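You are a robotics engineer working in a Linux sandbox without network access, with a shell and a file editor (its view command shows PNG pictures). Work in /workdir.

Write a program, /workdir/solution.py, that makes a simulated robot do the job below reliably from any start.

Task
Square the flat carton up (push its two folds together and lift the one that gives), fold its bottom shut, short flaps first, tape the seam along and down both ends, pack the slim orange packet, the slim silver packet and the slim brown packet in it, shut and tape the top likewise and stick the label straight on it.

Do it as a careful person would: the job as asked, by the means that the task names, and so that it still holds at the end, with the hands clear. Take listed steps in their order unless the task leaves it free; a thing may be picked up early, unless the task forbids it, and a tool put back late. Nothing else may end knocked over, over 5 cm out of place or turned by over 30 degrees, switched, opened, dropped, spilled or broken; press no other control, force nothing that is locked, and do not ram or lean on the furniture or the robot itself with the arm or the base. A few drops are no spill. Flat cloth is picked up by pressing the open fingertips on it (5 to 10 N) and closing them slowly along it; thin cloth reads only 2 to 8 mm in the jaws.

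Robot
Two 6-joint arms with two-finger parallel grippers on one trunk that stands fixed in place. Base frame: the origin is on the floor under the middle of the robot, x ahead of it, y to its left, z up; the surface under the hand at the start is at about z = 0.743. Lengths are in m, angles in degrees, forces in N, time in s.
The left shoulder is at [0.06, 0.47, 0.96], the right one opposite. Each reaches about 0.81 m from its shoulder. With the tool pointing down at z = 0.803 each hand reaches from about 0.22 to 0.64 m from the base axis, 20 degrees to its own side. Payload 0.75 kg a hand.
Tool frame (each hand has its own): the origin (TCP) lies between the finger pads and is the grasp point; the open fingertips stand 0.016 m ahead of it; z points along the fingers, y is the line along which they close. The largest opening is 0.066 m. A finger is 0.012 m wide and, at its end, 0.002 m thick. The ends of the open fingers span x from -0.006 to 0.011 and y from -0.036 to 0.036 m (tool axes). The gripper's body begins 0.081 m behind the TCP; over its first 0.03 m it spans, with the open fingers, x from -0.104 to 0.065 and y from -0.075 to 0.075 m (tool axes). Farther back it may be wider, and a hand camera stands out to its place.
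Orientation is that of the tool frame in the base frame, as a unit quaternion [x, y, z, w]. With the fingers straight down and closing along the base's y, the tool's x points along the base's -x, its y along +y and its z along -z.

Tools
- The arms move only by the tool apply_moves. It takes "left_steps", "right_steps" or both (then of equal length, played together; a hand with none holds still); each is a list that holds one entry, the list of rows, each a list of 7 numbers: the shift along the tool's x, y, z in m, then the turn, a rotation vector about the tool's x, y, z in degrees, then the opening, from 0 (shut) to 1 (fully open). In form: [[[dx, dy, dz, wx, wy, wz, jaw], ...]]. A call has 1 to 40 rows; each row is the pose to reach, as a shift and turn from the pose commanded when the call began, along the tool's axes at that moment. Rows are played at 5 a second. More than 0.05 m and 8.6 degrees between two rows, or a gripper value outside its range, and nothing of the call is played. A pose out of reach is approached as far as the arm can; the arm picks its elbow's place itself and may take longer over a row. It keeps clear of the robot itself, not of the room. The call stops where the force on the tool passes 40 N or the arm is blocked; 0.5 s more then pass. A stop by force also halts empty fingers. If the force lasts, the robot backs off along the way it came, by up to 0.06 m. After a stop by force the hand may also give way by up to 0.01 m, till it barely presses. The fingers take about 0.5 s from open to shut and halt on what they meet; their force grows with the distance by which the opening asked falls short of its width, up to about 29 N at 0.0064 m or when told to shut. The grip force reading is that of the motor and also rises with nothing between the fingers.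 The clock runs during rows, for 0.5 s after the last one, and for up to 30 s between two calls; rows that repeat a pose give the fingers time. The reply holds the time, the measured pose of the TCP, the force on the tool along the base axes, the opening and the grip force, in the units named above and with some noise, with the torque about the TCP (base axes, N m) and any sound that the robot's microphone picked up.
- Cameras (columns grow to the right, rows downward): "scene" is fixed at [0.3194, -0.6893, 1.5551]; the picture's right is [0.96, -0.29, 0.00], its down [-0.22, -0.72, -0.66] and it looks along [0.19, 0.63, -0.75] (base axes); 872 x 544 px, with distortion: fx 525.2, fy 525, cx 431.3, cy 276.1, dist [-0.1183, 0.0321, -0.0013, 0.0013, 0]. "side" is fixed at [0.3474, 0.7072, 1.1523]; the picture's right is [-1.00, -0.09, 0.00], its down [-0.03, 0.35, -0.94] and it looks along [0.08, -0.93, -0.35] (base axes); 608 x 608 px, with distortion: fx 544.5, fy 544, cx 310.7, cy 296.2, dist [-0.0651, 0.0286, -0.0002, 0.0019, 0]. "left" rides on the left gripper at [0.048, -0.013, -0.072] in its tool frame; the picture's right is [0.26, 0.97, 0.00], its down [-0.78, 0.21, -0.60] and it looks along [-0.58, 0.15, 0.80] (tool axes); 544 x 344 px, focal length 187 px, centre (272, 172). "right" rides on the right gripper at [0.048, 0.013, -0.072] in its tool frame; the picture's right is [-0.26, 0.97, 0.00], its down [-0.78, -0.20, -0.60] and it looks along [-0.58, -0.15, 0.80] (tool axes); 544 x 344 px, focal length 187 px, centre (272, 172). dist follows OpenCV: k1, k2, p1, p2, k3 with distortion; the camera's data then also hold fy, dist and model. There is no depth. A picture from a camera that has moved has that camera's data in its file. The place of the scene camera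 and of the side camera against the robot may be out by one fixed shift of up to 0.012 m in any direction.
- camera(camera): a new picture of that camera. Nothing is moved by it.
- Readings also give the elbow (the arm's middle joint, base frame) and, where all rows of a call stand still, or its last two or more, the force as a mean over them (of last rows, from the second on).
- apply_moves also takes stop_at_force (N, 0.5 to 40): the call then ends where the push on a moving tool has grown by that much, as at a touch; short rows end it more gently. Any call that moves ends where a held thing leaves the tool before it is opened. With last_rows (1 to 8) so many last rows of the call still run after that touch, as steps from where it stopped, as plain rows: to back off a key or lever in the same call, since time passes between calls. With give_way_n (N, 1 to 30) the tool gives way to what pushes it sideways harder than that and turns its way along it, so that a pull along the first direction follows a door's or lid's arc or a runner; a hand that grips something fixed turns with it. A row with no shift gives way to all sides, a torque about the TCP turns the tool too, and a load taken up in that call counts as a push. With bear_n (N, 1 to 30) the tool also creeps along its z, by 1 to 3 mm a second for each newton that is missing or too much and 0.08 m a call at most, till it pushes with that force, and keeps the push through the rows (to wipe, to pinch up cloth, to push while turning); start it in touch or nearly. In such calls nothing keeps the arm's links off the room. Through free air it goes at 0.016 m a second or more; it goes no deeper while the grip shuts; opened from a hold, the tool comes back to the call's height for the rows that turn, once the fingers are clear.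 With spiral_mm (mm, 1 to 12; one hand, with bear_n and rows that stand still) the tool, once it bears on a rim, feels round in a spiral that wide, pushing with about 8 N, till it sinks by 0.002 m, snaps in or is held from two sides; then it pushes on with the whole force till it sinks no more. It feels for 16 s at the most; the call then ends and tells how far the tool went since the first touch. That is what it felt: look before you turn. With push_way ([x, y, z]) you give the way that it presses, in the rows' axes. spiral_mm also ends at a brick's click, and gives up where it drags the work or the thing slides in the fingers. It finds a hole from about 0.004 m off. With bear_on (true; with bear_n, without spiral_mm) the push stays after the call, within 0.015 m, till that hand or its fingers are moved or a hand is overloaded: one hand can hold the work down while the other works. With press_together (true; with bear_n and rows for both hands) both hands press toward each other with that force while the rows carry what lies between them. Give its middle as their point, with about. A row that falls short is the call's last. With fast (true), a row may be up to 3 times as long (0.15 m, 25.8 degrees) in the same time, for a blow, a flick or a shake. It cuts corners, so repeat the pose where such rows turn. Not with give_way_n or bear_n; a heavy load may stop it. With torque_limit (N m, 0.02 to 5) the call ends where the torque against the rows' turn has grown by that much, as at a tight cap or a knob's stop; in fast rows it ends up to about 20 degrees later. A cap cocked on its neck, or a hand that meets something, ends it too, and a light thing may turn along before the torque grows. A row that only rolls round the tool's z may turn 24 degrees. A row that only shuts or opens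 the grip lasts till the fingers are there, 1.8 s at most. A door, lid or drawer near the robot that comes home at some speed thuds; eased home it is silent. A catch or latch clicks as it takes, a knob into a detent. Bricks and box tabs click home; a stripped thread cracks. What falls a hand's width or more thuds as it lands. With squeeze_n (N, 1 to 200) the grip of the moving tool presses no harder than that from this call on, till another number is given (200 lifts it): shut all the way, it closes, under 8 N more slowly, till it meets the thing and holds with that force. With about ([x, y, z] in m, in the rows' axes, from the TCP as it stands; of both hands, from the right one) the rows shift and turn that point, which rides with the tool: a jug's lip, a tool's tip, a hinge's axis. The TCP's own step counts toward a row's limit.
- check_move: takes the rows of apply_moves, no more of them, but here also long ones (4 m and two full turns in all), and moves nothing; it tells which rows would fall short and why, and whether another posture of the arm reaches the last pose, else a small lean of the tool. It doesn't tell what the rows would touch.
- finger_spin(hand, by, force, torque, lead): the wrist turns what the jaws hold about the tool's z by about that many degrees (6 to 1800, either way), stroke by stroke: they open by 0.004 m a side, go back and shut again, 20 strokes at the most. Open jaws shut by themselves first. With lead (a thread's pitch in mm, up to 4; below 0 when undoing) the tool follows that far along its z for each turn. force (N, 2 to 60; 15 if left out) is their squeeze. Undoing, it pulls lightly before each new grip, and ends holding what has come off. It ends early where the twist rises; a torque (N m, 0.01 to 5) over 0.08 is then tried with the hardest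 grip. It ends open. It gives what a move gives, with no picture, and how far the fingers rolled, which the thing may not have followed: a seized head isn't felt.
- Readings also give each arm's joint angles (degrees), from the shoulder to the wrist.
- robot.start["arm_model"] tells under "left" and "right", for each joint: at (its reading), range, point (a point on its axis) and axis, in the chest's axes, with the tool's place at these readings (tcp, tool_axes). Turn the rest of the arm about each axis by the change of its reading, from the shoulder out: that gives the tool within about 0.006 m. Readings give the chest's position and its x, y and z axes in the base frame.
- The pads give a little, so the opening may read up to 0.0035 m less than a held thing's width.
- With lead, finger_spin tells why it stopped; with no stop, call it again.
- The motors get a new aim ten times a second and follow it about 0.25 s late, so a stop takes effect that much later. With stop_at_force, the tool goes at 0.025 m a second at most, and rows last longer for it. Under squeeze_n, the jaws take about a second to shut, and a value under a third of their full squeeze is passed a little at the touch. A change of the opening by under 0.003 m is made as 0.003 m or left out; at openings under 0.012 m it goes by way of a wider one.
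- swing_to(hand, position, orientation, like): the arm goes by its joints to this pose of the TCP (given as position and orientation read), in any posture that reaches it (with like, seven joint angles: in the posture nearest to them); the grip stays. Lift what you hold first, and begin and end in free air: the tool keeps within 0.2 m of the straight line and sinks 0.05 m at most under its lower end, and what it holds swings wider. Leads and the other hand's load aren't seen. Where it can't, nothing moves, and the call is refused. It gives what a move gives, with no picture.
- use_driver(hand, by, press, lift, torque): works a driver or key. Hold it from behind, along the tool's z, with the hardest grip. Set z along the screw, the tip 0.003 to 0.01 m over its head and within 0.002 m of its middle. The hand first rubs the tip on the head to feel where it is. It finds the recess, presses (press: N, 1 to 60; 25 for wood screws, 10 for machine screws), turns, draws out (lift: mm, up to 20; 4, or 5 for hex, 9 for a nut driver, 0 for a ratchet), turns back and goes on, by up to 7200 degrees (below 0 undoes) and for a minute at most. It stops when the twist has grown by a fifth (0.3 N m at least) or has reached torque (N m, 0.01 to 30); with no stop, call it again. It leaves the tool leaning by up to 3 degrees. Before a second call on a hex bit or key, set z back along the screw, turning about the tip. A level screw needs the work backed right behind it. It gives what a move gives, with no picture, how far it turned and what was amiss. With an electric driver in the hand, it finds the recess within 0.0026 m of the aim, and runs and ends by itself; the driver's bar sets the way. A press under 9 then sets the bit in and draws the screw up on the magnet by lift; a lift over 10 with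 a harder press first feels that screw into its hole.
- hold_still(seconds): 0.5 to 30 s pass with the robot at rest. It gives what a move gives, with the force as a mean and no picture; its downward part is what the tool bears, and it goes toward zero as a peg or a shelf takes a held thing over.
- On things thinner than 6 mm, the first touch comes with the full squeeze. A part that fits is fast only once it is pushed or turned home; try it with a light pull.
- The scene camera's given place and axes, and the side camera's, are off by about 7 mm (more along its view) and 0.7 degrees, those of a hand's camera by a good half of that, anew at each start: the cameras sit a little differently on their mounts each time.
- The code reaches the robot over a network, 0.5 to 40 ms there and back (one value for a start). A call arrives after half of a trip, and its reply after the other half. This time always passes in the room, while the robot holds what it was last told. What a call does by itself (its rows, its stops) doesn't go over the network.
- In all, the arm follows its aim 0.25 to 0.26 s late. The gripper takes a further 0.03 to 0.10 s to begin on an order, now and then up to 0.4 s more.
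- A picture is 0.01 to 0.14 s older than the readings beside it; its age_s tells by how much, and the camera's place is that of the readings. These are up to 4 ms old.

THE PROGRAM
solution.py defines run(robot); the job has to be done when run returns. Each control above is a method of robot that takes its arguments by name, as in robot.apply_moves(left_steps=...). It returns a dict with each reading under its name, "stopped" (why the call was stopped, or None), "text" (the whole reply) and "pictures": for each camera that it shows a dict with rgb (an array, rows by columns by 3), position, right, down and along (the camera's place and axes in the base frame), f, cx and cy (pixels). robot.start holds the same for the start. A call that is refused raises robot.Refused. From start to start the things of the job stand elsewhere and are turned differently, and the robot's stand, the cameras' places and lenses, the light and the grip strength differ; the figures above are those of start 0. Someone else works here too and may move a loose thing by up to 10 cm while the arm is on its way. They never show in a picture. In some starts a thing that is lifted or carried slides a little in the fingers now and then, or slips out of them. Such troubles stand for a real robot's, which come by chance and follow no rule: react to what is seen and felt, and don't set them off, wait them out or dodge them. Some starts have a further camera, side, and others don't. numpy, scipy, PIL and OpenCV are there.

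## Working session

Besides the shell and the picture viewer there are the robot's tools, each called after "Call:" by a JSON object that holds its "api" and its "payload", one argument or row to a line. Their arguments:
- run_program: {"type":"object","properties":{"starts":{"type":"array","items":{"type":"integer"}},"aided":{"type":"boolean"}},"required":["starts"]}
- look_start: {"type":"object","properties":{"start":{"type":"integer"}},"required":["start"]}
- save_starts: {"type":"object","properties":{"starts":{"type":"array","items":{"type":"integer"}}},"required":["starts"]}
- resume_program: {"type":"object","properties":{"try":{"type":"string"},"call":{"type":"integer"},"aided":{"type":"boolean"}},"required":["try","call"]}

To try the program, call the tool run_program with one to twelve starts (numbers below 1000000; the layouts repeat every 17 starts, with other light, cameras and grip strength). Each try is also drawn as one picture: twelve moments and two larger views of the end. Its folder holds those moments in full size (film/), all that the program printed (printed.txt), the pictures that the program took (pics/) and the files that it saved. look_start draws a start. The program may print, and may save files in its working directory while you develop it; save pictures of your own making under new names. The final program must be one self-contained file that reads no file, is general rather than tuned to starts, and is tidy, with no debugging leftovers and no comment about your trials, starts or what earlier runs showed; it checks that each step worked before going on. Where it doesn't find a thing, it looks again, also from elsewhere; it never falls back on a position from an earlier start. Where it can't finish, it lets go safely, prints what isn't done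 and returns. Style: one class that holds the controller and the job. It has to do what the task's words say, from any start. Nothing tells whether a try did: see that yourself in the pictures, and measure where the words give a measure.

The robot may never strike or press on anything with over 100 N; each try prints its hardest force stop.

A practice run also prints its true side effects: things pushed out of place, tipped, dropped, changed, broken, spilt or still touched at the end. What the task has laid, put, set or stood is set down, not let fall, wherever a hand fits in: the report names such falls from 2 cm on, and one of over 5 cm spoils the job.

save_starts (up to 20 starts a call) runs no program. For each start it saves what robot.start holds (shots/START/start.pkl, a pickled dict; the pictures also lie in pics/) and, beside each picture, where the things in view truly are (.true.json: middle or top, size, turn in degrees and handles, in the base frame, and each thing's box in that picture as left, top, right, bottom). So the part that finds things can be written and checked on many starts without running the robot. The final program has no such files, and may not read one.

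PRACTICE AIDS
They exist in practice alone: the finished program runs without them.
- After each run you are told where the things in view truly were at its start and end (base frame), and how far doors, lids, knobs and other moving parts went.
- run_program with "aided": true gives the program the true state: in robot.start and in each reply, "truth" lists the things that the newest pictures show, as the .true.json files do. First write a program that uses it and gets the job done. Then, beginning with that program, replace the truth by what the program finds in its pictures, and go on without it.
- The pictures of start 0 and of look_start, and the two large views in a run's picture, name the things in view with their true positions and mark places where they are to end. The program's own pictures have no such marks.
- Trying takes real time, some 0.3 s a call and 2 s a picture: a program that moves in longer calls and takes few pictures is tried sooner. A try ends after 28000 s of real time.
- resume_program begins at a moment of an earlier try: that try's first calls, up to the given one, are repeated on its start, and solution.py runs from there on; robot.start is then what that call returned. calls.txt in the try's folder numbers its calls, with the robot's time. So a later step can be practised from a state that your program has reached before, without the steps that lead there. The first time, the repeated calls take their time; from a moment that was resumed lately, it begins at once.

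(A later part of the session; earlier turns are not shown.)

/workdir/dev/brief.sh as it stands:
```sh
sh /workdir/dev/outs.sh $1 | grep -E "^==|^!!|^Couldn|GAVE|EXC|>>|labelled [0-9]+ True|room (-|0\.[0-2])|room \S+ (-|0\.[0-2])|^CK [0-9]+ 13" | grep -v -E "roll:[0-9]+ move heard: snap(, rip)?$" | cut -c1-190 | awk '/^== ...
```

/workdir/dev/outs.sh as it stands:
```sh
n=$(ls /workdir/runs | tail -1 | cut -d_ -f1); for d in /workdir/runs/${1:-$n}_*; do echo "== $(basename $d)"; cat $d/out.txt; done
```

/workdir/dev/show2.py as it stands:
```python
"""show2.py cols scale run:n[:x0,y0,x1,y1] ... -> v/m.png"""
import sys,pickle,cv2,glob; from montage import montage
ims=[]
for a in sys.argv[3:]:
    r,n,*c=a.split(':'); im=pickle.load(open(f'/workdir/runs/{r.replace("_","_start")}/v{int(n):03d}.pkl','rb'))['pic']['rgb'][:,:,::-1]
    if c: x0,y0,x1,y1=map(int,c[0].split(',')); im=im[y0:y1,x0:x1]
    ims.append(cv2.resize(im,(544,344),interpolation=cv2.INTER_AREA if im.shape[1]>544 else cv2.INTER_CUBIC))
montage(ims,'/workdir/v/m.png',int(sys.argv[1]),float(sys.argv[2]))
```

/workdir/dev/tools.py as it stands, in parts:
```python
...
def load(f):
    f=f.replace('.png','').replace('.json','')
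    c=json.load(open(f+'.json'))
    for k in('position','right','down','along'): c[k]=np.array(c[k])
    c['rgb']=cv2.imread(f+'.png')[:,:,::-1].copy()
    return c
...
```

Call:
{"api": "run_program", "payload": {
  "starts": [19,21,22,23,24,25,26,27],
  "aided": true
}}

```text
start 19: the program ran to its end; ended at 759 s after 507 calls; force stops 0; side effects: none; picture: runs/070_start19/film.png
truly, at the start (base frame, m): flat carton middle [0.384, -0.075, 0.74], turned -68.0 degrees; slim orange packet middle [0.34, 0.137, 0.75], turned -22.0 degrees; flat carton inside top [0.343, -0.092, 0.827], turned -68.0 degrees; slim silver packet middle [0.35, 0.3, 0.75], turned 84.0 degrees; slim brown packet middle [0.492, 0.184, 0.75], turned 74.0 degrees; label middle [0.63, 0.228, 0.814], turned -118.0 degrees; flat carton left wall middle [0.371, -0.043, 0.747], turned to 2.0 degrees (shut 90.0, open 0.0); flat carton left bottom flap middle [0.288, -0.077, 0.747], turned to 0.0 degrees (shut 90.0, open 0.0); flat carton front bottom flap middle [0.298, -0.111, 0.74], turned to 0.0 degrees (shut 90.0, open 0.0); flat carton left top flap middle [0.454, -0.009, 0.747], turned to 0.0 degrees (shut 90.0, open 0.0); flat carton front top flap middle [0.471, -0.04, 0.74], turned to 0.0 degrees (shut 90.0, open 0.0); flat carton back wall middle [0.449, -0.233, 0.75], turned to 178.0 degrees (shut 90.0, open 0.0); flat carton back bottom flap middle [0.362, -0.268, 0.75], turned to 0.0 degrees (shut 90.0, open 0.0); flat carton back top flap middle [0.536, -0.197, 0.75], turned to 0.0 degrees (shut 90.0, open 0.0); flat carton right wall middle [0.462, -0.265, 0.743], turned to 2.0 degrees (shut 90.0, open 0.0); flat carton right bottom flap middle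 [0.379, -0.299, 0.743], turned to -0.0 degrees (shut 90.0, open 0.0)
truly, at the end (base frame, m): flat carton middle [0.449, 0.002, 0.791], turned -25.0 degrees; slim orange packet middle [0.389, 0.072, 0.75], turned -24.0 degrees; flat carton inside top [0.413, -0.077, 0.746], turned -25.0 degrees; slim silver packet middle [0.35, 0.3, 0.75], turned 84.0 degrees; slim brown packet middle [0.492, 0.184, 0.75], turned 74.0 degrees; label middle [0.63, 0.228, 0.814], turned -118.0 degrees; flat carton back top flap middle [0.38, -0.157, 0.885], turned to 0.1 degrees (shut 90.0, open 0.0); flat carton right top flap middle [0.525, -0.129, 0.881], turned to 0.0 degrees (shut 90.0, open 0.0); flat carton back wall middle [0.38, -0.157, 0.791], turned to 91.5 degrees (shut 90.0, open 0.0); flat carton left top flap middle [0.304, -0.026, 0.881], turned to -0.0 degrees (shut 90.0, open 0.0); flat carton front top flap middle [0.449, 0.002, 0.885], turned to 0.4 degrees (shut 90.0, open 0.0); flat carton right wall middle [0.525, -0.129, 0.791], turned to 88.5 degrees (shut 90.0, open 0.0); flat carton back bottom flap middle [0.398, -0.118, 0.74], turned to 90.2 degrees (shut 90.0, open 0.0); flat carton left wall middle [0.304, -0.026, 0.791], turned to 88.5 degrees (shut 90.0, open 0.0); flat carton right bottom flap middle [0.486, -0.112, 0.745], turned to 90.5 degrees (shut 90.0, open 0.0); flat carton left bottom flap middle [0.344, -0.043, 0.747], turned to 93.3 degrees (shut 90.0, open 0.0)
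truly, parts that move: flat carton left wall turns from 90 (shut) to 0 (open) degrees: 2 at the start, 2 to 135 on the way, 88.5 at the end; flat carton left bottom flap turns from 90 (shut) to 0 (open) degrees: 0 at the start, 0 to 160.6 on the way, 93.3 at the end; flat carton front bottom flap turns from 90 (shut) to 0 (open) degrees: 0 at the start, -1.1 to 90.4 on the way, 90.3 at the end; flat carton left top flap turns from 90 (shut) to 0 (open) degrees: 0 at the start, 0 to 0 on the way, -0 at the end; flat carton front top flap turns from 90 (shut) to 0 (open) degrees: 0 at the start, -1.4 to 3.5 on the way, 0.4 at the end; flat carton back wall turns from 90 (shut) to 0 (open) degrees: 178 at the start, 45 to 178 on the way, 91.5 at the end; flat carton back bottom flap turns from 90 (shut) to 0 (open) degrees: 0 at the start, -1.2 to 90.3 on the way, 90.2 at the end; flat carton back top flap turns from 90 (shut) to 0 (open) degrees: 0 at the start, -0.7 to 3.4 on the way, 0.1 at the end

start 21: the program ran to its end; ended at 1131 s after 762 calls; force stops 0; side effects: none; picture: runs/070_start21/film.png
truly, at the start (base frame, m): flat carton middle [0.454, -0.016, 0.749], turned -66.0 degrees; slim orange packet middle [0.348, 0.196, 0.758], turned -87.0 degrees; flat carton inside top [0.413, -0.035, 0.835], turned -66.0 degrees; slim silver packet middle [0.43, 0.217, 0.758], turned -98.0 degrees; slim brown packet middle [0.553, 0.296, 0.758], turned 82.0 degrees; label middle [0.658, 0.256, 0.822], turned -78.0 degrees; flat carton left bottom flap middle [0.357, -0.021, 0.755], turned to 0.0 degrees (shut 90.0, open 0.0); flat carton front bottom flap middle [0.368, -0.055, 0.749], turned to 0.0 degrees (shut 90.0, open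 0.0); flat carton left wall middle [0.439, 0.016, 0.755], turned to 2.0 degrees (shut 90.0, open 0.0); flat carton back bottom flap middle [0.438, -0.21, 0.758], turned to 0.0 degrees (shut 90.0, open 0.0); flat carton back wall middle [0.523, -0.171, 0.758], turned to 178.0 degrees (shut 90.0, open 0.0); flat carton right bottom flap middle [0.456, -0.24, 0.752], turned to -0.0 degrees (shut 90.0, open 0.0); flat carton left top flap middle [0.521, 0.052, 0.755], turned to 0.0 degrees (shut 90.0, open 0.0); flat carton front top flap middle [0.539, 0.022, 0.749], turned to 0.0 degrees (shut 90.0, open 0.0); flat carton right wall middle [0.538, -0.204, 0.752], turned to 2.0 degrees (shut 90.0, open 0.0); flat carton back top flap middle [0.609, -0.133, 0.758], turned to 0.0 degrees (shut 90.0, open 0.0)
truly, at the end (base frame, m): flat carton middle [0.458, -0.011, 0.799], turned -25.0 degrees; slim orange packet middle [0.448, -0.038, 0.765], turned -25.0 degrees; flat carton inside top [0.421, -0.089, 0.755], turned -25.0 degrees; slim silver packet middle [0.4, -0.144, 0.765], turned 155.0 degrees; slim brown packet middle [0.432, -0.095, 0.765], turned 154.0 degrees; label middle [0.408, -0.123, 0.852], turned -115.0 degrees; flat carton back top flap middle [0.401, -0.128, 0.85], turned to 90.2 degrees (shut 90.0, open 0.0); flat carton back wall middle [0.383, -0.167, 0.799], turned to 89.8 degrees (shut 90.0, open 0.0); flat carton left top flap middle [0.349, -0.056, 0.846], turned to 90.2 degrees (shut 90.0, open 0.0); flat carton front top flap middle [0.439, -0.05, 0.85], turned to 90.2 degrees (shut 90.0, open 0.0); flat carton left wall middle [0.31, -0.037, 0.799], turned to 90.2 degrees (shut 90.0, open 0.0); flat carton right top flap middle [0.492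, -0.123, 0.846], turned to 90.0 degrees (shut 90.0, open 0.0); red tape gun middle [0.57, -0.411, 0.776], turned 7.0 degrees; flat carton right wall middle [0.53, -0.141, 0.799], turned to 90.2 degrees (shut 90.0, open 0.0); flat carton back bottom flap middle [0.401, -0.128, 0.749], turned to 90.0 degrees (shut 90.0, open 0.0); flat carton left bottom flap middle [0.349, -0.056, 0.752], turned to 89.7 degrees (shut 90.0, open 0.0)
truly, parts that move: flat carton left bottom flap turns from 90 (shut) to 0 (open) degrees: 0 at the start, 0 to 154.2 on the way, 89.7 at the end; flat carton front bottom flap turns from 90 (shut) to 0 (open) degrees: 0 at the start, -1.5 to 90.4 on the way, 90 at the end; flat carton left wall turns from 90 (shut) to 0 (open) degrees: 2 at the start, 2 to 135 on the way, 90.2 at the end; flat carton back bottom flap turns from 90 (shut) to 0 (open) degrees: 0 at the start, -1.5 to 90.4 on the way, 90 at the end; flat carton back wall turns from 90 (shut) to 0 (open) degrees: 178 at the start, 45 to 178 on the way, 89.8 at the end; flat carton right bottom flap turns from 90 (shut) to 0 (open) degrees: -0 at the start, -0.1 to 147.1 on the way, 89.7 at the end; flat carton left top flap turns from 90 (shut) to 0 (open) degrees: 0 at the start, 0 to 148.7 on the way, 90.2 at the end; flat carton front top flap turns from 90 (shut) to 0 (open) degrees: 0 at the start, 0 to 90.3 on the way, 90.2 at the end

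start 22: the program ran to its end; ended at 1188 s after 805 calls; force stops 0; side effects: none; picture: runs/070_start22/film.png
truly, at the start (base frame, m): flat carton middle [0.457, -0.124, 0.744], turned -85.0 degrees; slim orange packet middle [0.35, 0.216, 0.754], turned -79.0 degrees; flat carton inside top [0.413, -0.128, 0.831], turned -85.0 degrees; slim silver packet middle [0.438, 0.185, 0.754], turned -96.0 degrees; slim brown packet middle [0.529, 0.214, 0.754], turned -84.0 degrees; label middle [0.615, 0.118, 0.818], turned -95.0 degrees; flat carton left bottom flap middle [0.365, -0.097, 0.751], turned to 0.0 degrees (shut 90.0, open 0.0); flat carton front bottom flap middle [0.364, -0.132, 0.744], turned to 0.0 degrees (shut 90.0, open 0.0); flat carton left wall middle [0.454, -0.089, 0.751], turned to 2.0 degrees (shut 90.0, open 0.0); flat carton back bottom flap middle [0.378, -0.301, 0.754], turned to 0.0 degrees (shut 90.0, open 0.0); flat carton left top flap middle [0.544, -0.082, 0.751], turned to 0.0 degrees (shut 90.0, open 0.0); flat carton front top flap middle [0.551, -0.117, 0.744], turned to 0.0 degrees (shut 90.0, open 0.0); label feeder middle [0.64, 0.116, 0.78], turned -95.0 degrees; flat carton right bottom flap middle [0.384, -0.336, 0.747], turned to -0.0 degrees (shut 90.0, open 0.0); flat carton back wall middle [0.471, -0.294, 0.754], turned to 178.0 degrees (shut 90.0, open 0.0)
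truly, at the end (base frame, m): flat carton middle [0.464, -0.015, 0.795], turned -25.0 degrees; slim orange packet middle [0.458, -0.044, 0.761], turned -26.0 degrees; flat carton inside top [0.427, -0.093, 0.75], turned -25.0 degrees; slim silver packet middle [0.398, -0.144, 0.761], turned -26.0 degrees; slim brown packet middle [0.433, -0.097, 0.761], turned -26.0 degrees; label middle [0.414, -0.122, 0.848], turned -115.0 degrees; flat carton back wall middle [0.393, -0.173, 0.795], turned to 91.2 degrees (shut 90.0, open 0.0); flat carton back top flap middle [0.411, -0.134, 0.845], turned to 90.2 degrees (shut 90.0, open 0.0); flat carton left top flap middle [0.358, -0.059, 0.842], turned to 90.0 degrees (shut 90.0, open 0.0); flat carton front top flap middle [0.446, -0.054, 0.845], turned to 90.2 degrees (shut 90.0, open 0.0); flat carton left wall middle [0.319, -0.042, 0.795], turned to 88.8 degrees (shut 90.0, open 0.0); flat carton right top flap middle [0.499, -0.129, 0.842], turned to 90.0 degrees (shut 90.0, open 0.0); flat carton back bottom flap middle [0.411, -0.134, 0.744], turned to 90.0 degrees (shut 90.0, open 0.0); flat carton right wall middle [0.539, -0.146, 0.795], turned to 88.8 degrees (shut 90.0, open 0.0); flat carton left bottom flap middle [0.358, -0.059, 0.748], turned to 89.7 degrees (shut 90.0, open 0.0); red tape gun middle [0.55, -0.515, 0.772], turned 12.0 degrees
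truly, parts that move: flat carton left bottom flap turns from 90 (shut) to 0 (open) degrees: 0 at the start, 0 to 160.8 on the way, 89.7 at the end; flat carton front bottom flap turns from 90 (shut) to 0 (open) degrees: 0 at the start, -1.5 to 90.3 on the way, 90 at the end; flat carton left wall turns from 90 (shut) to 0 (open) degrees: 2 at the start, 2 to 135 on the way, 88.8 at the end; flat carton back bottom flap turns from 90 (shut) to 0 (open) degrees: 0 at the start, -0.2 to 90.4 on the way, 90 at the end; flat carton left top flap turns from 90 (shut) to 0 (open) degrees: 0 at the start, 0 to 142.8 on the way, 90 at the end; flat carton front top flap turns from 90 (shut) to 0 (open) degrees: 0 at the start, -2.2 to 90.3 on the way, 90.2 at the end; flat carton right bottom flap turns from 90 (shut) to 0 (open) degrees: -0 at the start, -0 to 142.4 on the way, 89.7 at the end; flat carton back wall turns from 90 (shut) to 0 (open) degrees: 178 at the start, 45 to 178 on the way, 91.2 at the end

start 23: the program ran to its end; ended at 1164 s after 781 calls; force stops 0; side effects: none; picture: runs/070_start23/film.png
truly, at the start (base frame, m): flat carton middle [0.47, -0.105, 0.748], turned -90.0 degrees; slim orange packet middle [0.357, 0.173, 0.758], turned -91.0 degrees; flat carton inside top [0.425, -0.104, 0.835], turned -90.0 degrees; slim silver packet middle [0.441, 0.169, 0.758], turned -93.0 degrees; slim brown packet middle [0.526, 0.165, 0.758], turned -95.0 degrees; label middle [0.617, 0.176, 0.821], turned -93.0 degrees; flat carton left bottom flap middle [0.38, -0.069, 0.755], turned to 0.0 degrees (shut 90.0, open 0.0); flat carton front bottom flap middle [0.376, -0.104, 0.748], turned to 0.0 degrees (shut 90.0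, open 0.0); flat carton left wall middle [0.47, -0.069, 0.755], turned to 2.0 degrees (shut 90.0, open 0.0); label feeder middle [0.643, 0.175, 0.784], turned -93.0 degrees; flat carton back bottom flap middle [0.376, -0.274, 0.758], turned to 0.0 degrees (shut 90.0, open 0.0); flat carton right bottom flap middle [0.379, -0.309, 0.751], turned to -0.0 degrees (shut 90.0, open 0.0); flat carton back wall middle [0.469, -0.274, 0.758], turned to 178.0 degrees (shut 90.0, open 0.0); flat carton left top flap middle [0.56, -0.07, 0.755], turned to 0.0 degrees (shut 90.0, open 0.0); flat carton front top flap middle [0.564, -0.105, 0.748], turned to 0.0 degrees (shut 90.0, open 0.0); flat carton right wall middle [0.469, -0.31, 0.751], turned to 2.0 degrees (shut 90.0, open 0.0)
truly, at the end (base frame, m): flat carton middle [0.457, -0.015, 0.799], turned -26.0 degrees; slim orange packet middle [0.456, -0.046, 0.765], turned -26.0 degrees; flat carton inside top [0.419, -0.093, 0.754], turned -26.0 degrees; slim silver packet middle [0.385, -0.142, 0.765], turned -26.0 degrees; slim brown packet middle [0.423, -0.095, 0.765], turned -27.0 degrees; label middle [0.408, -0.127, 0.851], turned -116.0 degrees; flat carton back top flap middle [0.401, -0.133, 0.849], turned to 90.2 degrees (shut 90.0, open 0.0); flat carton back wall middle [0.382, -0.172, 0.799], turned to 90.7 degrees (shut 90.0, open 0.0); flat carton left top flap middle [0.349, -0.058, 0.845], turned to 90.0 degrees (shut 90.0, open 0.0); flat carton front top flap middle [0.438, -0.054, 0.849], turned to 90.2 degrees (shut 90.0, open 0.0); flat carton left wall middle [0.31, -0.04, 0.799], turned to 89.3 degrees (shut 90.0, open 0.0); flat carton right top flap middle [0.49, -0.128, 0.845], turned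 to 90.0 degrees (shut 90.0, open 0.0); red tape gun middle [0.458, -0.506, 0.775], turned 9.0 degrees; flat carton back bottom flap middle [0.401, -0.133, 0.748], turned to 90.0 degrees (shut 90.0, open 0.0); flat carton right wall middle [0.529, -0.147, 0.799], turned to 89.3 degrees (shut 90.0, open 0.0); flat carton left bottom flap middle [0.349, -0.058, 0.752], turned to 89.7 degrees (shut 90.0, open 0.0)
truly, parts that move: flat carton left bottom flap turns from 90 (shut) to 0 (open) degrees: 0 at the start, 0 to 151.3 on the way, 89.7 at the end; flat carton front bottom flap turns from 90 (shut) to 0 (open) degrees: 0 at the start, 0 to 90.4 on the way, 90 at the end; flat carton left wall turns from 90 (shut) to 0 (open) degrees: 2 at the start, 2 to 135 on the way, 89.3 at the end; flat carton back bottom flap turns from 90 (shut) to 0 (open) degrees: 0 at the start, 0 to 90.4 on the way, 90 at the end; flat carton right bottom flap turns from 90 (shut) to 0 (open) degrees: -0 at the start, -0 to 149 on the way, 89.7 at the end; flat carton back wall turns from 90 (shut) to 0 (open) degrees: 178 at the start, 45 to 178 on the way, 90.7 at the end; flat carton left top flap turns from 90 (shut) to 0 (open) degrees: 0 at the start, 0 to 142.8 on the way, 90 at the end; flat carton front top flap turns from 90 (shut) to 0 (open) degrees: 0 at the start, -2.1 to 90.3 on the way, 90.2 at the end

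start 24: the program ran to its end; ended at 1112 s after 731 calls; force stops 0; side effects: none; picture: runs/070_start24/film.png
truly, at the start (base frame, m): flat carton middle [0.472, 0.002, 0.75], turned -101.0 degrees; slim orange packet middle [0.319, 0.3, 0.76], turned 94.0 degrees; flat carton inside top [0.428, 0.011, 0.837], turned -101.0 degrees; slim silver packet middle [0.412, 0.266, 0.76], turned 89.0 degrees; slim brown packet middle [0.5, 0.234, 0.76], turned -87.0 degrees; label middle [0.61, 0.214, 0.823], turned -107.0 degrees; flat carton front bottom flap middle [0.38, 0.02, 0.75], turned to 0.0 degrees (shut 90.0, open 0.0); flat carton left bottom flap middle [0.39, 0.054, 0.757], turned to 0.0 degrees (shut 90.0, open 0.0); flat carton back bottom flap middle [0.347, -0.146, 0.76], turned to 0.0 degrees (shut 90.0, open 0.0); flat carton left wall middle [0.479, 0.037, 0.757], turned to 2.0 degrees (shut 90.0, open 0.0); flat carton back wall middle [0.439, -0.165, 0.76], turned to 178.0 degrees (shut 90.0, open 0.0); flat carton right bottom flap middle [0.344, -0.182, 0.753], turned to -0.0 degrees (shut 90.0, open 0.0); flat carton right wall middle [0.432, -0.199, 0.753], turned to 2.0 degrees (shut 90.0, open 0.0); flat carton left top flap middle [0.567, 0.019, 0.757], turned to 0.0 degrees (shut 90.0, open 0.0); flat carton front top flap middle [0.564, -0.016, 0.75], turned to 0.0 degrees (shut 90.0, open 0.0); label feeder middle [0.635, 0.207, 0.786], turned -107.0 degrees
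truly, at the end (base frame, m): flat carton middle [0.467, -0.004, 0.801], turned -25.0 degrees; slim orange packet middle [0.457, -0.031, 0.767], turned 155.0 degrees; flat carton inside top [0.43, -0.082, 0.756], turned -25.0 degrees; slim silver packet middle [0.405, -0.135, 0.767], turned 155.0 degrees; slim brown packet middle [0.428, -0.081, 0.767], turned -25.0 degrees; label middle [0.411, -0.117, 0.853], turned -114.0 degrees; flat carton back wall middle [0.389, -0.159, 0.801], turned to 88.7 degrees (shut 90.0, open 0.0); flat carton back top flap middle [0.407, -0.12, 0.851], turned to 90.2 degrees (shut 90.0, open 0.0); flat carton left top flap middle [0.356, -0.049, 0.847], turned to 90.0 degrees (shut 90.0, open 0.0); flat carton front top flap middle [0.448, -0.043, 0.851], turned to 90.2 degrees (shut 90.0, open 0.0); flat carton left wall middle [0.318, -0.03, 0.801], turned to 91.3 degrees (shut 90.0, open 0.0); red tape gun middle [0.534, -0.414, 0.777], turned 15.0 degrees; flat carton right top flap middle [0.5, -0.114, 0.847], turned to 90.0 degrees (shut 90.0, open 0.0); flat carton back bottom flap middle [0.407, -0.12, 0.75], turned to 90.0 degrees (shut 90.0, open 0.0); flat carton left bottom flap middle [0.356, -0.049, 0.754], turned to 89.7 degrees (shut 90.0, open 0.0); flat carton right wall middle [0.538, -0.134, 0.801], turned to 91.3 degrees (shut 90.0, open 0.0)
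truly, parts that move: flat carton front bottom flap turns from 90 (shut) to 0 (open) degrees: 0 at the start, 0 to 90.3 on the way, 90 at the end; flat carton left bottom flap turns from 90 (shut) to 0 (open) degrees: 0 at the start, 0 to 154.4 on the way, 89.7 at the end; flat carton back bottom flap turns from 90 (shut) to 0 (open) degrees: 0 at the start, 0 to 90.4 on the way, 90 at the end; flat carton left wall turns from 90 (shut) to 0 (open) degrees: 2 at the start, 2 to 135 on the way, 91.3 at the end; flat carton back wall turns from 90 (shut) to 0 (open) degrees: 178 at the start, 45 to 178 on the way, 88.7 at the end; flat carton right bottom flap turns from 90 (shut) to 0 (open) degrees: -0 at the start, -0 to 149.4 on the way, 89.7 at the end; flat carton right wall turns from 90 (shut) to 0 (open) degrees: 2 at the start, 2 to 135 on the way, 91.3 at the end; flat carton left top flap turns from 90 (shut) to 0 (open) degrees: 0 at the start, -0.2 to 147.8 on the way, 90 at the end

start 25: the program ran to its end; ended at 1092 s after 722 calls; force stops 0; side effects: none; picture: runs/070_start25/film.png
truly, at the start (base frame, m): flat carton middle [0.487, -0.068, 0.741], turned -92.0 degrees; slim orange packet middle [0.384, 0.264, 0.751], turned 113.0 degrees; flat carton inside top [0.443, -0.067, 0.828], turned -92.0 degrees; slim silver packet middle [0.478, 0.184, 0.751], turned -93.0 degrees; slim brown packet middle [0.554, 0.149, 0.751], turned -89.0 degrees; label middle [0.691, 0.172, 0.815], turned -122.0 degrees; flat carton front bottom flap middle [0.394, -0.066, 0.741], turned to 0.0 degrees (shut 90.0, open 0.0); flat carton left bottom flap middle [0.399, -0.031, 0.748], turned to 0.0 degrees (shut 90.0, open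 0.0); flat carton back bottom flap middle [0.388, -0.235, 0.751], turned to 0.0 degrees (shut 90.0, open 0.0); flat carton left wall middle [0.489, -0.033, 0.748], turned to 2.0 degrees (shut 90.0, open 0.0); flat carton right bottom flap middle [0.391, -0.271, 0.744], turned to -0.0 degrees (shut 90.0, open 0.0); flat carton back wall middle [0.482, -0.238, 0.751], turned to 178.0 degrees (shut 90.0, open 0.0); flat carton right wall middle [0.481, -0.274, 0.744], turned to 2.0 degrees (shut 90.0, open 0.0); flat carton left top flap middle [0.578, -0.036, 0.748], turned to 0.0 degrees (shut 90.0, open 0.0); flat carton front top flap middle [0.581, -0.071, 0.741], turned to 0.0 degrees (shut 90.0, open 0.0); flat carton back top flap middle [0.576, -0.241, 0.751], turned to 0.0 degrees (shut 90.0, open 0.0)
truly, at the end (base frame, m): flat carton middle [0.469, -0.008, 0.792], turned -27.0 degrees; slim orange packet middle [0.456, -0.034, 0.758], turned 153.0 degrees; flat carton inside top [0.429, -0.085, 0.747], turned -27.0 degrees; slim silver packet middle [0.401, -0.136, 0.758], turned -28.0 degrees; slim brown packet middle [0.454, -0.097, 0.758], turned -27.0 degrees; label middle [0.412, -0.123, 0.844], turned -117.0 degrees; flat carton back wall middle [0.387, -0.162, 0.792], turned to 89.4 degrees (shut 90.0, open 0.0); flat carton back top flap middle [0.407, -0.123, 0.842], turned to 90.2 degrees (shut 90.0, open 0.0); flat carton left top flap middle [0.358, -0.049, 0.839], turned to 90.1 degrees (shut 90.0, open 0.0); flat carton front top flap middle [0.449, -0.047, 0.842], turned to 90.2 degrees (shut 90.0, open 0.0); flat carton left wall middle [0.32, -0.029, 0.792], turned to 90.6 degrees (shut 90.0, open 0.0); flat carton right top flap middle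 [0.498, -0.121, 0.839], turned to 90.0 degrees (shut 90.0, open 0.0); red tape gun middle [0.539, -0.459, 0.768], turned -8.0 degrees; flat carton right wall middle [0.536, -0.141, 0.792], turned to 90.6 degrees (shut 90.0, open 0.0); flat carton back bottom flap middle [0.407, -0.123, 0.741], turned to 90.0 degrees (shut 90.0, open 0.0); flat carton left bottom flap middle [0.358, -0.049, 0.745], turned to 89.7 degrees (shut 90.0, open 0.0)
truly, parts that move: flat carton front bottom flap turns from 90 (shut) to 0 (open) degrees: 0 at the start, 0 to 90.4 on the way, 90 at the end; flat carton left bottom flap turns from 90 (shut) to 0 (open) degrees: 0 at the start, 0 to 159.2 on the way, 89.7 at the end; flat carton back bottom flap turns from 90 (shut) to 0 (open) degrees: 0 at the start, -0.9 to 90.6 on the way, 90 at the end; flat carton left wall turns from 90 (shut) to 0 (open) degrees: 2 at the start, 2 to 135 on the way, 90.6 at the end; flat carton right bottom flap turns from 90 (shut) to 0 (open) degrees: -0 at the start, -0 to 144.6 on the way, 89.7 at the end; flat carton back wall turns from 90 (shut) to 0 (open) degrees: 178 at the start, 45 to 178 on the way, 89.4 at the end; flat carton right wall turns from 90 (shut) to 0 (open) degrees: 2 at the start, 2 to 135 on the way, 90.6 at the end; flat carton left top flap turns from 90 (shut) to 0 (open) degrees: 0 at the start, 0 to 148.5 on the way, 90.1 at the end

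start 26: the program ran to its end; ended at 1120 s after 744 calls; force stops 1, the hardest at 40 N; side effects: none; picture: runs/070_start26/film.png
truly, at the start (base frame, m): flat carton middle [0.421, -0.06, 0.735], turned -77.0 degrees; slim orange packet middle [0.27, 0.178, 0.745], turned -89.0 degrees; flat carton inside top [0.377, -0.07, 0.822], turned -77.0 degrees; slim silver packet middle [0.358, 0.155, 0.745], turned -100.0 degrees; slim brown packet middle [0.443, 0.211, 0.745], turned -85.0 degrees; label middle [0.55, 0.215, 0.809], turned -83.0 degrees; flat carton left bottom flap middle [0.325, -0.046, 0.742], turned to 0.0 degrees (shut 90.0, open 0.0); flat carton left wall middle [0.413, -0.026, 0.742], turned to 2.0 degrees (shut 90.0, open 0.0); flat carton front bottom flap middle [0.329, -0.081, 0.735], turned to 0.0 degrees (shut 90.0, open 0.0); flat carton left top flap middle [0.501, -0.006, 0.742], turned to 0.0 degrees (shut 90.0, open 0.0); flat carton front top flap middle [0.512, -0.039, 0.735], turned to 0.0 degrees (shut 90.0, open 0.0); flat carton back bottom flap middle [0.367, -0.246, 0.745], turned to 0.0 degrees (shut 90.0, open 0.0); flat carton back wall middle [0.459, -0.226, 0.745], turned to 178.0 degrees (shut 90.0, open 0.0); label feeder middle [0.576, 0.218, 0.771], turned -83.0 degrees; flat carton right bottom flap middle [0.379, -0.28, 0.738], turned to -0.0 degrees (shut 90.0, open 0.0); flat carton right wall middle [0.466, -0.26, 0.738], turned to 2.0 degrees (shut 90.0, open 0.0)
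truly, at the end (base frame, m): flat carton middle [0.463, -0.006, 0.786], turned -24.0 degrees; slim orange packet middle [0.458, -0.035, 0.752], turned 156.0 degrees; flat carton inside top [0.427, -0.085, 0.741], turned -24.0 degrees; slim silver packet middle [0.413, -0.142, 0.752], turned -23.0 degrees; slim brown packet middle [0.436, -0.088, 0.752], turned -23.0 degrees; label middle [0.415, -0.12, 0.838], turned -114.0 degrees; flat carton back top flap middle [0.411, -0.126, 0.836], turned to 90.2 degrees (shut 90.0, open 0.0); flat carton back wall middle [0.394, -0.166, 0.786], turned to 90.6 degrees (shut 90.0, open 0.0); red tape gun middle [0.473, -0.46, 0.762], turned 24.0 degrees; flat carton left top flap middle [0.356, -0.054, 0.832], turned to 90.5 degrees (shut 90.0, open 0.0); flat carton front top flap middle [0.445, -0.046, 0.836], turned to 90.2 degrees (shut 90.0, open 0.0); flat carton left wall middle [0.317, -0.036, 0.786], turned to 89.3 degrees (shut 90.0, open 0.0); flat carton right top flap middle [0.5, -0.118, 0.833], turned to 90.0 degrees (shut 90.0, open 0.0); label feeder middle [0.576, 0.218, 0.771], turned -83.0 degrees; flat carton back bottom flap middle [0.411, -0.126, 0.735], turned to 90.0 degrees (shut 90.0, open 0.0); flat carton right wall middle [0.539, -0.136, 0.786], turned to 89.3 degrees (shut 90.0, open 0.0)
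truly, parts that move: flat carton left bottom flap turns from 90 (shut) to 0 (open) degrees: 0 at the start, 0 to 152.2 on the way, 89.7 at the end; flat carton left wall turns from 90 (shut) to 0 (open) degrees: 2 at the start, 2 to 135 on the way, 89.3 at the end; flat carton front bottom flap turns from 90 (shut) to 0 (open) degrees: 0 at the start, -1.5 to 90.4 on the way, 90 at the end; flat carton left top flap turns from 90 (shut) to 0 (open) degrees: 0 at the start, -0.1 to 149.1 on the way, 90.5 at the end; flat carton front top flap turns from 90 (shut) to 0 (open) degrees: 0 at the start, -0.8 to 90.3 on the way, 90.2 at the end; flat carton back bottom flap turns from 90 (shut) to 0 (open) degrees: 0 at the start, -1.8 to 90.4 on the way, 90 at the end; flat carton back wall turns from 90 (shut) to 0 (open) degrees: 178 at the start, 45 to 178 on the way, 90.6 at the end; flat carton right bottom flap turns from 90 (shut) to 0 (open) degrees: -0 at the start, -0 to 149.5 on the way, 89.7 at the end

start 27: the program ran to its end; ended at 950 s after 608 calls; force stops 4, the hardest at 43 N; side effects: parcel packet broken; picture: runs/070_start27/film.png
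truly, at the start (base frame, m): flat carton middle [0.363, -0.004, 0.739], turned -82.0 degrees; slim orange packet middle [0.249, 0.307, 0.749], turned 91.0 degrees; flat carton inside top [0.319, -0.01, 0.826], turned -82.0 degrees; slim silver packet middle [0.355, 0.239, 0.749], turned -92.0 degrees; slim brown packet middle [0.442, 0.243, 0.749], turned -85.0 degrees; label middle [0.538, 0.274, 0.812], turned -69.0 degrees; flat carton left bottom flap middle [0.269, 0.018, 0.746], turned to 0.0 degrees (shut 90.0, open 0.0); flat carton front bottom flap middle [0.27, -0.017, 0.739], turned to 0.0 degrees (shut 90.0, open 0.0); flat carton left wall middle [0.358, 0.031, 0.746], turned to 2.0 degrees (shut 90.0, open 0.0); label feeder middle [0.563, 0.283, 0.775], turned -69.0 degrees; flat carton left top flap middle [0.447, 0.043, 0.746], turned to 0.0 degrees (shut 90.0, open 0.0); flat carton front top flap middle [0.456, 0.009, 0.739], turned to 0.0 degrees (shut 90.0, open 0.0); flat carton back bottom flap middle [0.294, -0.186, 0.749], turned to 0.0 degrees (shut 90.0, open 0.0); flat carton back wall middle [0.387, -0.172, 0.749], turned to 178.0 degrees (shut 90.0, open 0.0); flat carton right bottom flap middle [0.303, -0.22, 0.742], turned to -0.0 degrees (shut 90.0, open 0.0); flat carton right wall middle [0.392, -0.207, 0.742], turned to 2.0 degrees (shut 90.0, open 0.0)
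truly, at the end (base frame, m): flat carton middle [0.465, 0.022, 0.789], turned -26.0 degrees; slim orange packet middle [0.241, 0.309, 0.749], turned 109.0 degrees; flat carton inside top [0.426, -0.056, 0.745], turned -26.0 degrees; slim silver packet middle [0.355, 0.239, 0.749], turned -92.0 degrees; slim brown packet middle [0.442, 0.243, 0.749], turned -85.0 degrees; label middle [0.538, 0.274, 0.812], turned -69.0 degrees; flat carton back top flap middle [0.383, -0.146, 0.881], turned to -17.8 degrees (shut 90.0, open 0.0); flat carton left top flap middle [0.318, -0.003, 0.879], turned to 0.0 degrees (shut 90.0, open 0.0); flat carton right top flap middle [0.536, -0.11, 0.879], turned to -0.0 degrees (shut 90.0, open 0.0); flat carton back wall middle [0.389, -0.135, 0.789], turned to 90.4 degrees (shut 90.0, open 0.0); flat carton left wall middle [0.318, -0.003, 0.789], turned to 89.6 degrees (shut 90.0, open 0.0); flat carton front top flap middle [0.453, -0.001, 0.875], turned to 36.4 degrees (shut 90.0, open 0.0); red tape gun middle [0.437, -0.416, 0.766], turned -3.0 degrees; label feeder middle [0.563, 0.283, 0.775], turned -69.0 degrees; flat carton right wall middle [0.536, -0.11, 0.789], turned to 89.6 degrees (shut 90.0, open 0.0); flat carton left bottom flap middle [0.356, -0.021, 0.744], turned to 91.8 degrees (shut 90.0, open 0.0)
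truly, parts that move: flat carton left bottom flap turns from 90 (shut) to 0 (open) degrees: 0 at the start, 0 to 158.7 on the way, 91.8 at the end; flat carton front bottom flap turns from 90 (shut) to 0 (open) degrees: 0 at the start, -3.6 to 90.5 on the way, 90.3 at the end; flat carton left wall turns from 90 (shut) to 0 (open) degrees: 2 at the start, 2 to 135 on the way, 89.6 at the end; flat carton left top flap turns from 90 (shut) to 0 (open) degrees: 0 at the start, 0 to 0 on the way, 0 at the end; flat carton front top flap turns from 90 (shut) to 0 (open) degrees: 0 at the start, 0 to 66.3 on the way, 36.4 at the end; flat carton back bottom flap turns from 90 (shut) to 0 (open) degrees: 0 at the start, -5.4 to 90.5 on the way, 90.2 at the end; flat carton back wall turns from 90 (shut) to 0 (open) degrees: 178 at the start, 45 to 178 on the way, 90.4 at the end; flat carton right bottom flap turns from 90 (shut) to 0 (open) degrees: -0 at the start, -0 to 148.7 on the way, 90.1 at the end
```

```bash
cd /workdir/dev; sh brief.sh 070 14
```

```text
== 070_start19
   >> 249 set_down:587 move heard: thud
   >> 249 set_down:587 move stopped in row 8 (right hand): the held thing left the tool; the commanded pose is now the measured one
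!! 249 ['seal:1434', 'set_down:587', 'move:504'] c 0.457,-0.002,0.875 y153 t90 w88 b98,92,90,90 t-0,0,-1,3
Couldn't shut and tape the bottom: stopped in row 8 (right hand): the held thing left the tool; the commanded pose is now the measured one
!! 385 ['pack_packet:1457', 'pack:1277'] c 0.449,0.002,0.791 y-25 t90 w88 b93,90,90,90 t-0,0,0,0
Couldn't pack the orange packet: the fingers missed the orange packet
  > pack orange 1 [(0.03, 0, 28), (0, 0, 20)] l@1273 obst room -0.6 1.0
!! 414 ['pack_packet:1457'] c 0.449,0.002,0.791 y-25 t90 w88 b93,90,90,90 t-0,0,0,0
Couldn't pack the orange packet: the work is out of reach
  > pack orange 1 [(0.03, 0, 28), (0, 0, 20)] l@1273 obst room -0.7 1.0
!! 443 ['pack_packet:1457'] c 0.449,0.002,0.791 y-25 t90 w88 b93,90,90,90 t-0,0,0,0
Couldn't pack the orange packet: the work is out of reach
== 070_start21
   >> 360 lift:574 move stopped in row 5 (left hand): the held thing left the tool; the commanded pose is now the measured one
!! 360 ['pack_packet:1457', 'pack:1278', 'lift:574', 'move:504'] c 0.463,-0.001,0.799 y-24 t90 w90 b91,90,90,90 t0,-0,0,0
Couldn't pack the orange packet: stopped in row 5 (left hand): the held thing left the tool; the commanded pose is now the measured one
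CK 672 13:seal t 1013.3 c 0.464,-0.003,0.799 y-24 t90 w90 b90,90,90,90 t90,90,90,90
  labelled 762 True score 0.83 true 2,-36,52 0
== 070_start22
   >> 212 tape_seam:1201 travel heard: thud
   >> 212 tape_seam:1201 travel stopped in row 7 (right hand): the held thing left the tool; the commanded pose is now the measured one
!! 212 ['seal:1433', 'tape_seam:1201', 'travel:522'] c 0.466,-0.007,0.879 y155 t90 w90 b98,90,87,88 t-0,0,-2,6
Couldn't shut and tape the bottom: stopped in row 7 (right hand): the held thing left the tool; the commanded pose is now the measured one
CK 718 13:seal t 1074.6 c 0.468,-0.011,0.795 y-25 t90 w89 b90,90,90,90 t90,90,90,90
  labelled 805 True score 0.70 true -0,-32,53 0
== 070_start23
   >> 424 lift:574 move stopped in row 5 (left hand): the held thing left the tool; the commanded pose is now the measured one
!! 424 ['pack_packet:1457', 'pack:1278', 'lift:574', 'move:504'] c 0.460,-0.009,0.799 y-25 t90 w89 b90,90,90,90 t-0,-0,-0,1
Couldn't pack the silver packet: stopped in row 5 (left hand): the held thing left the tool; the commanded pose is now the measured one
  > pack brown 0 [(0, 0, 24), (0, 0, 20)] l@1275 obst room -1.5 1.0
CK 692 13:seal t 1048.2 c 0.461,-0.009,0.799 y-25 t90 w89 b90,90,90,90 t90,90,90,90
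  labelled 781 True score 0.60 true 5,-36,52 0
== 070_start24
CK 641 13:seal t 992.6 c 0.470,-0.002,0.801 y-26 t90 w91 b90,90,90,90 t90,90,90,90
  labelled 731 True score 0.69 true -3,-40,52 1
== 070_start25
CK 633 13:seal t 961.4 c 0.472,-0.004,0.792 y-26 t90 w91 b90,90,90,90 t90,90,90,90
  labelled 722 True score 0.84 true 1,-42,52 0
== 070_start26
   >> 313 turn_over:974 move stopped in row 9 (left hand): the force on the tool passed its limit at 40 N (the readings are from after the stop); the commanded pose is now the measured one
!! 313 ['right_box:1444', 'turn_over:974', 'move:504'] c 0.456,-0.068,0.786 y-4 t90 w89 b91,90,90,90 t-0,-0,0,0
Couldn't turn the box over: stopped in row 9 (left hand): the force on the tool passed its limit at 40 N (the readings are from after the stop); the commanded pose is now the measured one
  > pack brown 0 [(0.03, 170, 28), (0, 0, 20)] l@1275 obst room -0.1 1.0
CK 655 13:seal t 1003.4 c 0.469,-0.001,0.786 y-24 t90 w89 b90,90,90,90 t91,90,90,90
  labelled 744 True score 0.85 true 3,-37,52 0
== 070_start27
   >> 380 pack:1284 settle stopped in row 1 (left hand): the force on the tool passed its limit at 43 N (the readings are from after the stop); the commanded pose is now the measured one
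!! 380 ['pack_packet:1457', 'pack:1284', 'settle:539'] c 0.440,-0.046,0.789 y-23 t90 w90 b92,92,90,90 t0,-0,14,-1
Couldn't pack the orange packet: stopped in row 1 (left hand): the force on the tool passed its limit at 43 N (the readings are from after the stop); the commanded pose is now the measured o
   >> 446 pack:1284 settle stopped in row 1 (left hand): the force on the tool passed its limit at 41 N (the readings are from after the stop); the commanded pose is now the measured one
!! 446 ['pack_packet:1457', 'pack:1284', 'settle:539'] c 0.448,-0.013,0.789 y-26 t90 w90 b92,91,90,90 t0,-0,25,-1
Couldn't pack the orange packet: stopped in row 1 (left hand): the force on the tool passed its limit at 41 N (the readings are from after the stop); the commanded pose is now the measured o
   >> 499 pack:1285 move stopped in row 3 (left hand): the force on the tool passed its limit at 43 N (the readings are from after the stop); the commanded pose is now the measured one
!! 499 ['pack_packet:1457', 'pack:1285', 'move:504'] c 0.471,0.027,0.789 y-25 t90 w90 b92,91,90,90 t0,-0,65,-35
Couldn't pack the orange packet: stopped in row 3 (left hand): the force on the tool passed its limit at 43 N (the readings are from after the stop); the commanded pose is now the measured o
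!! 548 ['pack_packet:1453', 'find_packet:1255'] c 0.445,-0.006,0.789 y-25 t90 w90 b92,90,90,90 t0,-0,33,-11
Couldn't pack the orange packet: the orange packet isn't in sight
   >> 596 pack:1285 move stopped in row 3 (left hand): the force on the tool passed its limit at 41 N (the readings are from after the stop); the commanded pose is now the measured one
```

```bash
cd /workdir/dev; for s in 19 27; do awk '/7:right_box/{f=1} f' /workdir/runs/070_start$s/out.txt | grep -v "^Couldn" | cut -c1-130 | head -24; echo; done; ./L 070_19 376 386 60; ./L 070_27 362 381 120
```

```text
CK 349 7:right_box t 570.4 c 0.426,-0.077,0.791 y-4 t90 w88 b93,91,90,90 t-0,0,0,-0
  box 354 moved 0 err 3,0 1.4 score 0.78 at 0.428,-0.166 -3
  > place_box [(15, 0, 0), (15, 0, 0)] room 1.0 1.0
  box 358 moved 4 err -2,-0 -0.2 score 0.77 at 0.424,-0.166 -4
  box 368 moved 1 err 4,-1 -0.6 score 0.84 at 0.422,-0.080 -26
  packet orange 378 err -1,2 -2 score 0.58
  > pack orange 1 [(0, 0, 28), (0, 0, 20)] room 1.0 1.0
  packet orange 381 err -4,1 -1 score 0.99
!! 385 ['pack_packet:1457', 'pack:1277'] c 0.449,0.002,0.791 y-25 t90 w88 b93,90,90,90 t-0,0,0,0
  box 396 moved 0 err 4,-1 -0.7 score 0.82 at 0.422,-0.080 -26
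  inbox 399 orange score -0.10 seen -31,-88 true -84,125,-41 2
  box 404 moved 0 err 4,-1 -0.7 score 0.84 at 0.422,-0.080 -26
  packet orange 414 err 4,2 -1 score 0.81
  > pack orange 1 [(0.03, 0, 28), (0, 0, 20)] l@1273 obst room -0.6 1.0
!! 414 ['pack_packet:1457'] c 0.449,0.002,0.791 y-25 t90 w88 b93,90,90,90 t-0,0,0,0
  box 425 moved 0 err 4,-1 -0.7 score 0.84 at 0.423,-0.080 -26
  inbox 428 orange score -0.10 seen -31,-88 true -84,125,-41 2
  box 433 moved 0 err 4,-1 -0.7 score 0.82 at 0.422,-0.080 -26
  packet orange 443 err 6,2 -1 score 0.67
  > pack orange 1 [(0.03, 0, 28), (0, 0, 20)] l@1273 obst room -0.7 1.0
!! 443 ['pack_packet:1457'] c 0.449,0.002,0.791 y-25 t90 w88 b93,90,90,90 t-0,0,0,0
  box 454 moved 0 err 4,-1 -0.7 score 0.82 at 0.422,-0.080 -26
  inbox 457 orange score -0.10 seen -31,-88 true -84,125,-41 2
  box 462 moved 0 err 4,-1 -0.6 score 0.82 at 0.422,-0.080 -26

CK 337 7:right_box t 544.6 c 0.418,-0.017,0.789 y-5 t90 w90 b93,92,90,90 t0,-0,1,1
  box 342 moved 8 err 2,-1 1.2 score 0.71 at 0.412,-0.104 -4
  > place_box [(15, 0, 0), (15, 0, 0)] room 1.0 1.0
  box 346 moved 12 err 3,11 0.7 score 0.72 at 0.413,-0.092 -4
  box 356 moved 13 err 2,-1 1.1 score 0.80 at 0.410,-0.093 -24
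  packet orange 366 err -6,2 1 score 0.51
  > pack orange 1 [(0.03, 190, 28), (0, 0, 20)] l@1273 obst room 0.5 1.0
  packet orange 369 err -5,2 1 score 0.93
  box 378 moved 20 err 3,11 0.4 score 0.40 at 0.405,-0.112 -23
   >> 380 pack:1284 settle stopped in row 1 (left hand): the force on the tool passed its limit at 43 N (the readings are from aft
!! 380 ['pack_packet:1457', 'pack:1284', 'settle:539'] c 0.440,-0.046,0.789 y-23 t90 w90 b92,92,90,90 t0,-0,14,-1
  box 397 moved 16 err 1,-3 0.6 score 0.72 at 0.406,-0.128 -22
  inbox 400 orange score -0.10 seen -36,-86 true -315,337,-41 -57
  box 405 moved 2 err 2,-0 0.7 score 0.70 at 0.407,-0.126 -22
  > place_box [(15, 0, 0), (15, 0, 0)] room 1.0 1.0
  box 409 moved 7 err 3,6 0.1 score 0.71 at 0.409,-0.120 -23
  box 419 moved 10 err 1,-1 0.7 score 0.77 at 0.408,-0.090 -24
  packet orange 429 err -4,3 0 score 0.35
  > pack orange 1 [(0, 190, 24), (0, 0, 20)] l@1273 obst room 0.4 1.0
  packet orange 432 err -5,3 0 score 0.97
  box 444 moved 11 err 2,10 -0.3 score 0.43 at 0.409,-0.080 -25
   >> 446 pack:1284 settle stopped in row 1 (left hand): the force on the tool passed its limit at 41 N (the readings are from aft
!! 446 ['pack_packet:1457', 'pack:1284', 'settle:539'] c 0.448,-0.013,0.789 y-26 t90 w90 b92,91,90,90 t0,-0,25,-1
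  box 463 moved 15 err 1,-2 0.6 score 0.66 at 0.412,-0.094 -24

376 look_from:620 wait | c 0.449,0.002,0.791 y-25 t90 w88 b9
379 pack:1268 travel | l e 1,0,1 F 0,1,1 w66 | c 0.449,0.002
380 pack:1269 move | l e -1,1,-1 F -1,1,1 w66 | c 0.449,0.00
382 pack:1273 move | l e 1,1,1 F -0,-0,1 w66 | c 0.449,0.002
383 pack:1274 settle | l e 0,-0,-1 F 1,-0,1 w66 | c 0.449,0.
384 pack:1275 move | l e 3,-7,15 F -6,8,22 w65 | c 0.449,0.0
385 pack:1276 grip | l e -3,-3,1 F 0,-1,1 w0 | c 0.449,0.002
386 recover:596 press | l e -1,2,-1 F -0,-1,-1 w0 | r e -0,0
363 look_from:618 travel | l e 3,-2,-2 F -3,2,-2 w66 | c 0.445,-0.013,0.789 y-25 t90 w90 b93,92,90,90 t0,-0,1,1
364 look_from:620 wait | c 0.445,-0.013,0.789 y-25 t90 w90 b93,92,90,90 t0,-0,1,1
367 pack:1268 travel | l e 0,1,-3 F 1,-0,2 w66 | c 0.445,-0.013,0.789 y-25 t90 w90 b93,92,90,90 t0,-0,1,1
368 pack:1269 move | l e -0,1,-3 F 0,0,1 w66 | c 0.445,-0.013,0.789 y-25 t90 w90 b93,92,90,90 t0,-0,1,1
370 pack:1273 move | l e -0,1,-1 F -1,2,0 w66 | c 0.445,-0.013,0.789 y-25 t90 w90 b93,92,90,90 t0,-0,1,1
371 pack:1275 move | l e -0,0,-1 F -1,3,1 w66 | c 0.445,-0.013,0.789 y-25 t90 w90 b93,92,90,90 t0,-0,1,1
372 pack:1276 grip | l e -1,-0,-2 F -1,2,1 w52 | c 0.445,-0.013,0.789 y-25 t90 w90 b93,92,90,90 t0,-0,1,1
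373 lift:574 move | l e -1,-1,-0 F -0,0,-3 w51 | c 0.445,-0.013,0.789 y-25 t90 w90 b93,92,90,90 t0,-0,1,1
374 lift:574 move | l e -2,-0,-2 F -1,-0,-2 w51 | c 0.445,-0.013,0.789 y-25 t90 w90 b93,92,90,90 t0,-0,1,1
375 pack:1280 travel | l e 3,-1,-2 F -3,6,-2 w51 | c 0.436,-0.043,0.789 y-23 t90 w90 b93,92,90,90 t0,-0,2,1
379 pack:1283 move | l e -7,-27,71 F -5,-5,37 w51 | c 0.440,-0.046,0.789 y-23 t90 w90 b93,92,90,90 t0,-0,15,1
380 pack:1284 settle | l e -7,-26,71 F -2,4,2 w51 | c 0.440,-0.046,0.789 y-23 t90 w90 b92,92,90,90 t0,-0,14,-1 stopped i
381 recover:596 press | l e 0,-2,6 F -1,2,-2 w51 | r e -1,1,1 F 0,0,-2 w66 | c 0.440,-0.046,0.789 y-23 t90 w90 b92,92,90
```

```bash
cd /workdir/dev; cat > tr.py <<'E'
import sys,pickle,glob
r=sys.argv[1].replace('_','_start'); last=None
for f in sorted(glob.glob(f'/workdir/runs/{r}/v*.pkl')):
    k=int(f.split('/v')[-1][:-4])
    if not int(sys.argv[3])<=k<=int(sys.argv[4]): continue
    t=pickle.load(open(f,'rb'))['T'].get(sys.argv[2]); s=t and (t['centre'],t['yaw'],t['tilt'],t['foot_top_z'])
    if s!=last: print('  ',k,s)
    last=s
E
./py tr.py 070_19 "slim orange packet" 340 400; ./py tr.py 070_27 "slim orange packet" 340 500; ./py show2.py 3 0.8 070_19:381 070_19:394 070_27:369 070_27:376 070_27:377 070_27:378
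```

```text
   344 ([0.34, 0.137, 0.75], -22.0, 0, [0.738, 0.761])
   394 ([0.389, 0.072, 0.75], -24.0, 0, [0.738, 0.761])
   340 ([0.249, 0.307, 0.749], 91.0, 0, [0.737, 0.76])
   376 ([0.384, -0.081, 0.981], -24.0, 24, [0.943, 1.019])
   377 ([0.384, -0.082, 0.981], -24.0, 24, [0.943, 1.019])
   395 ([0.248, 0.308, 0.749], 101.0, 0, [0.737, 0.76])
   442 ([0.352, -0.065, 0.999], -27.0, 3, [0.983, 1.014])
   461 ([0.246, 0.308, 0.749], 109.0, 0, [0.737, 0.76])
   492 ([0.373, -0.072, 0.997], -25.0, 0, [0.985, 1.008])
   493 ([0.374, -0.072, 0.997], -25.0, 0, [0.985, 1.009])
```

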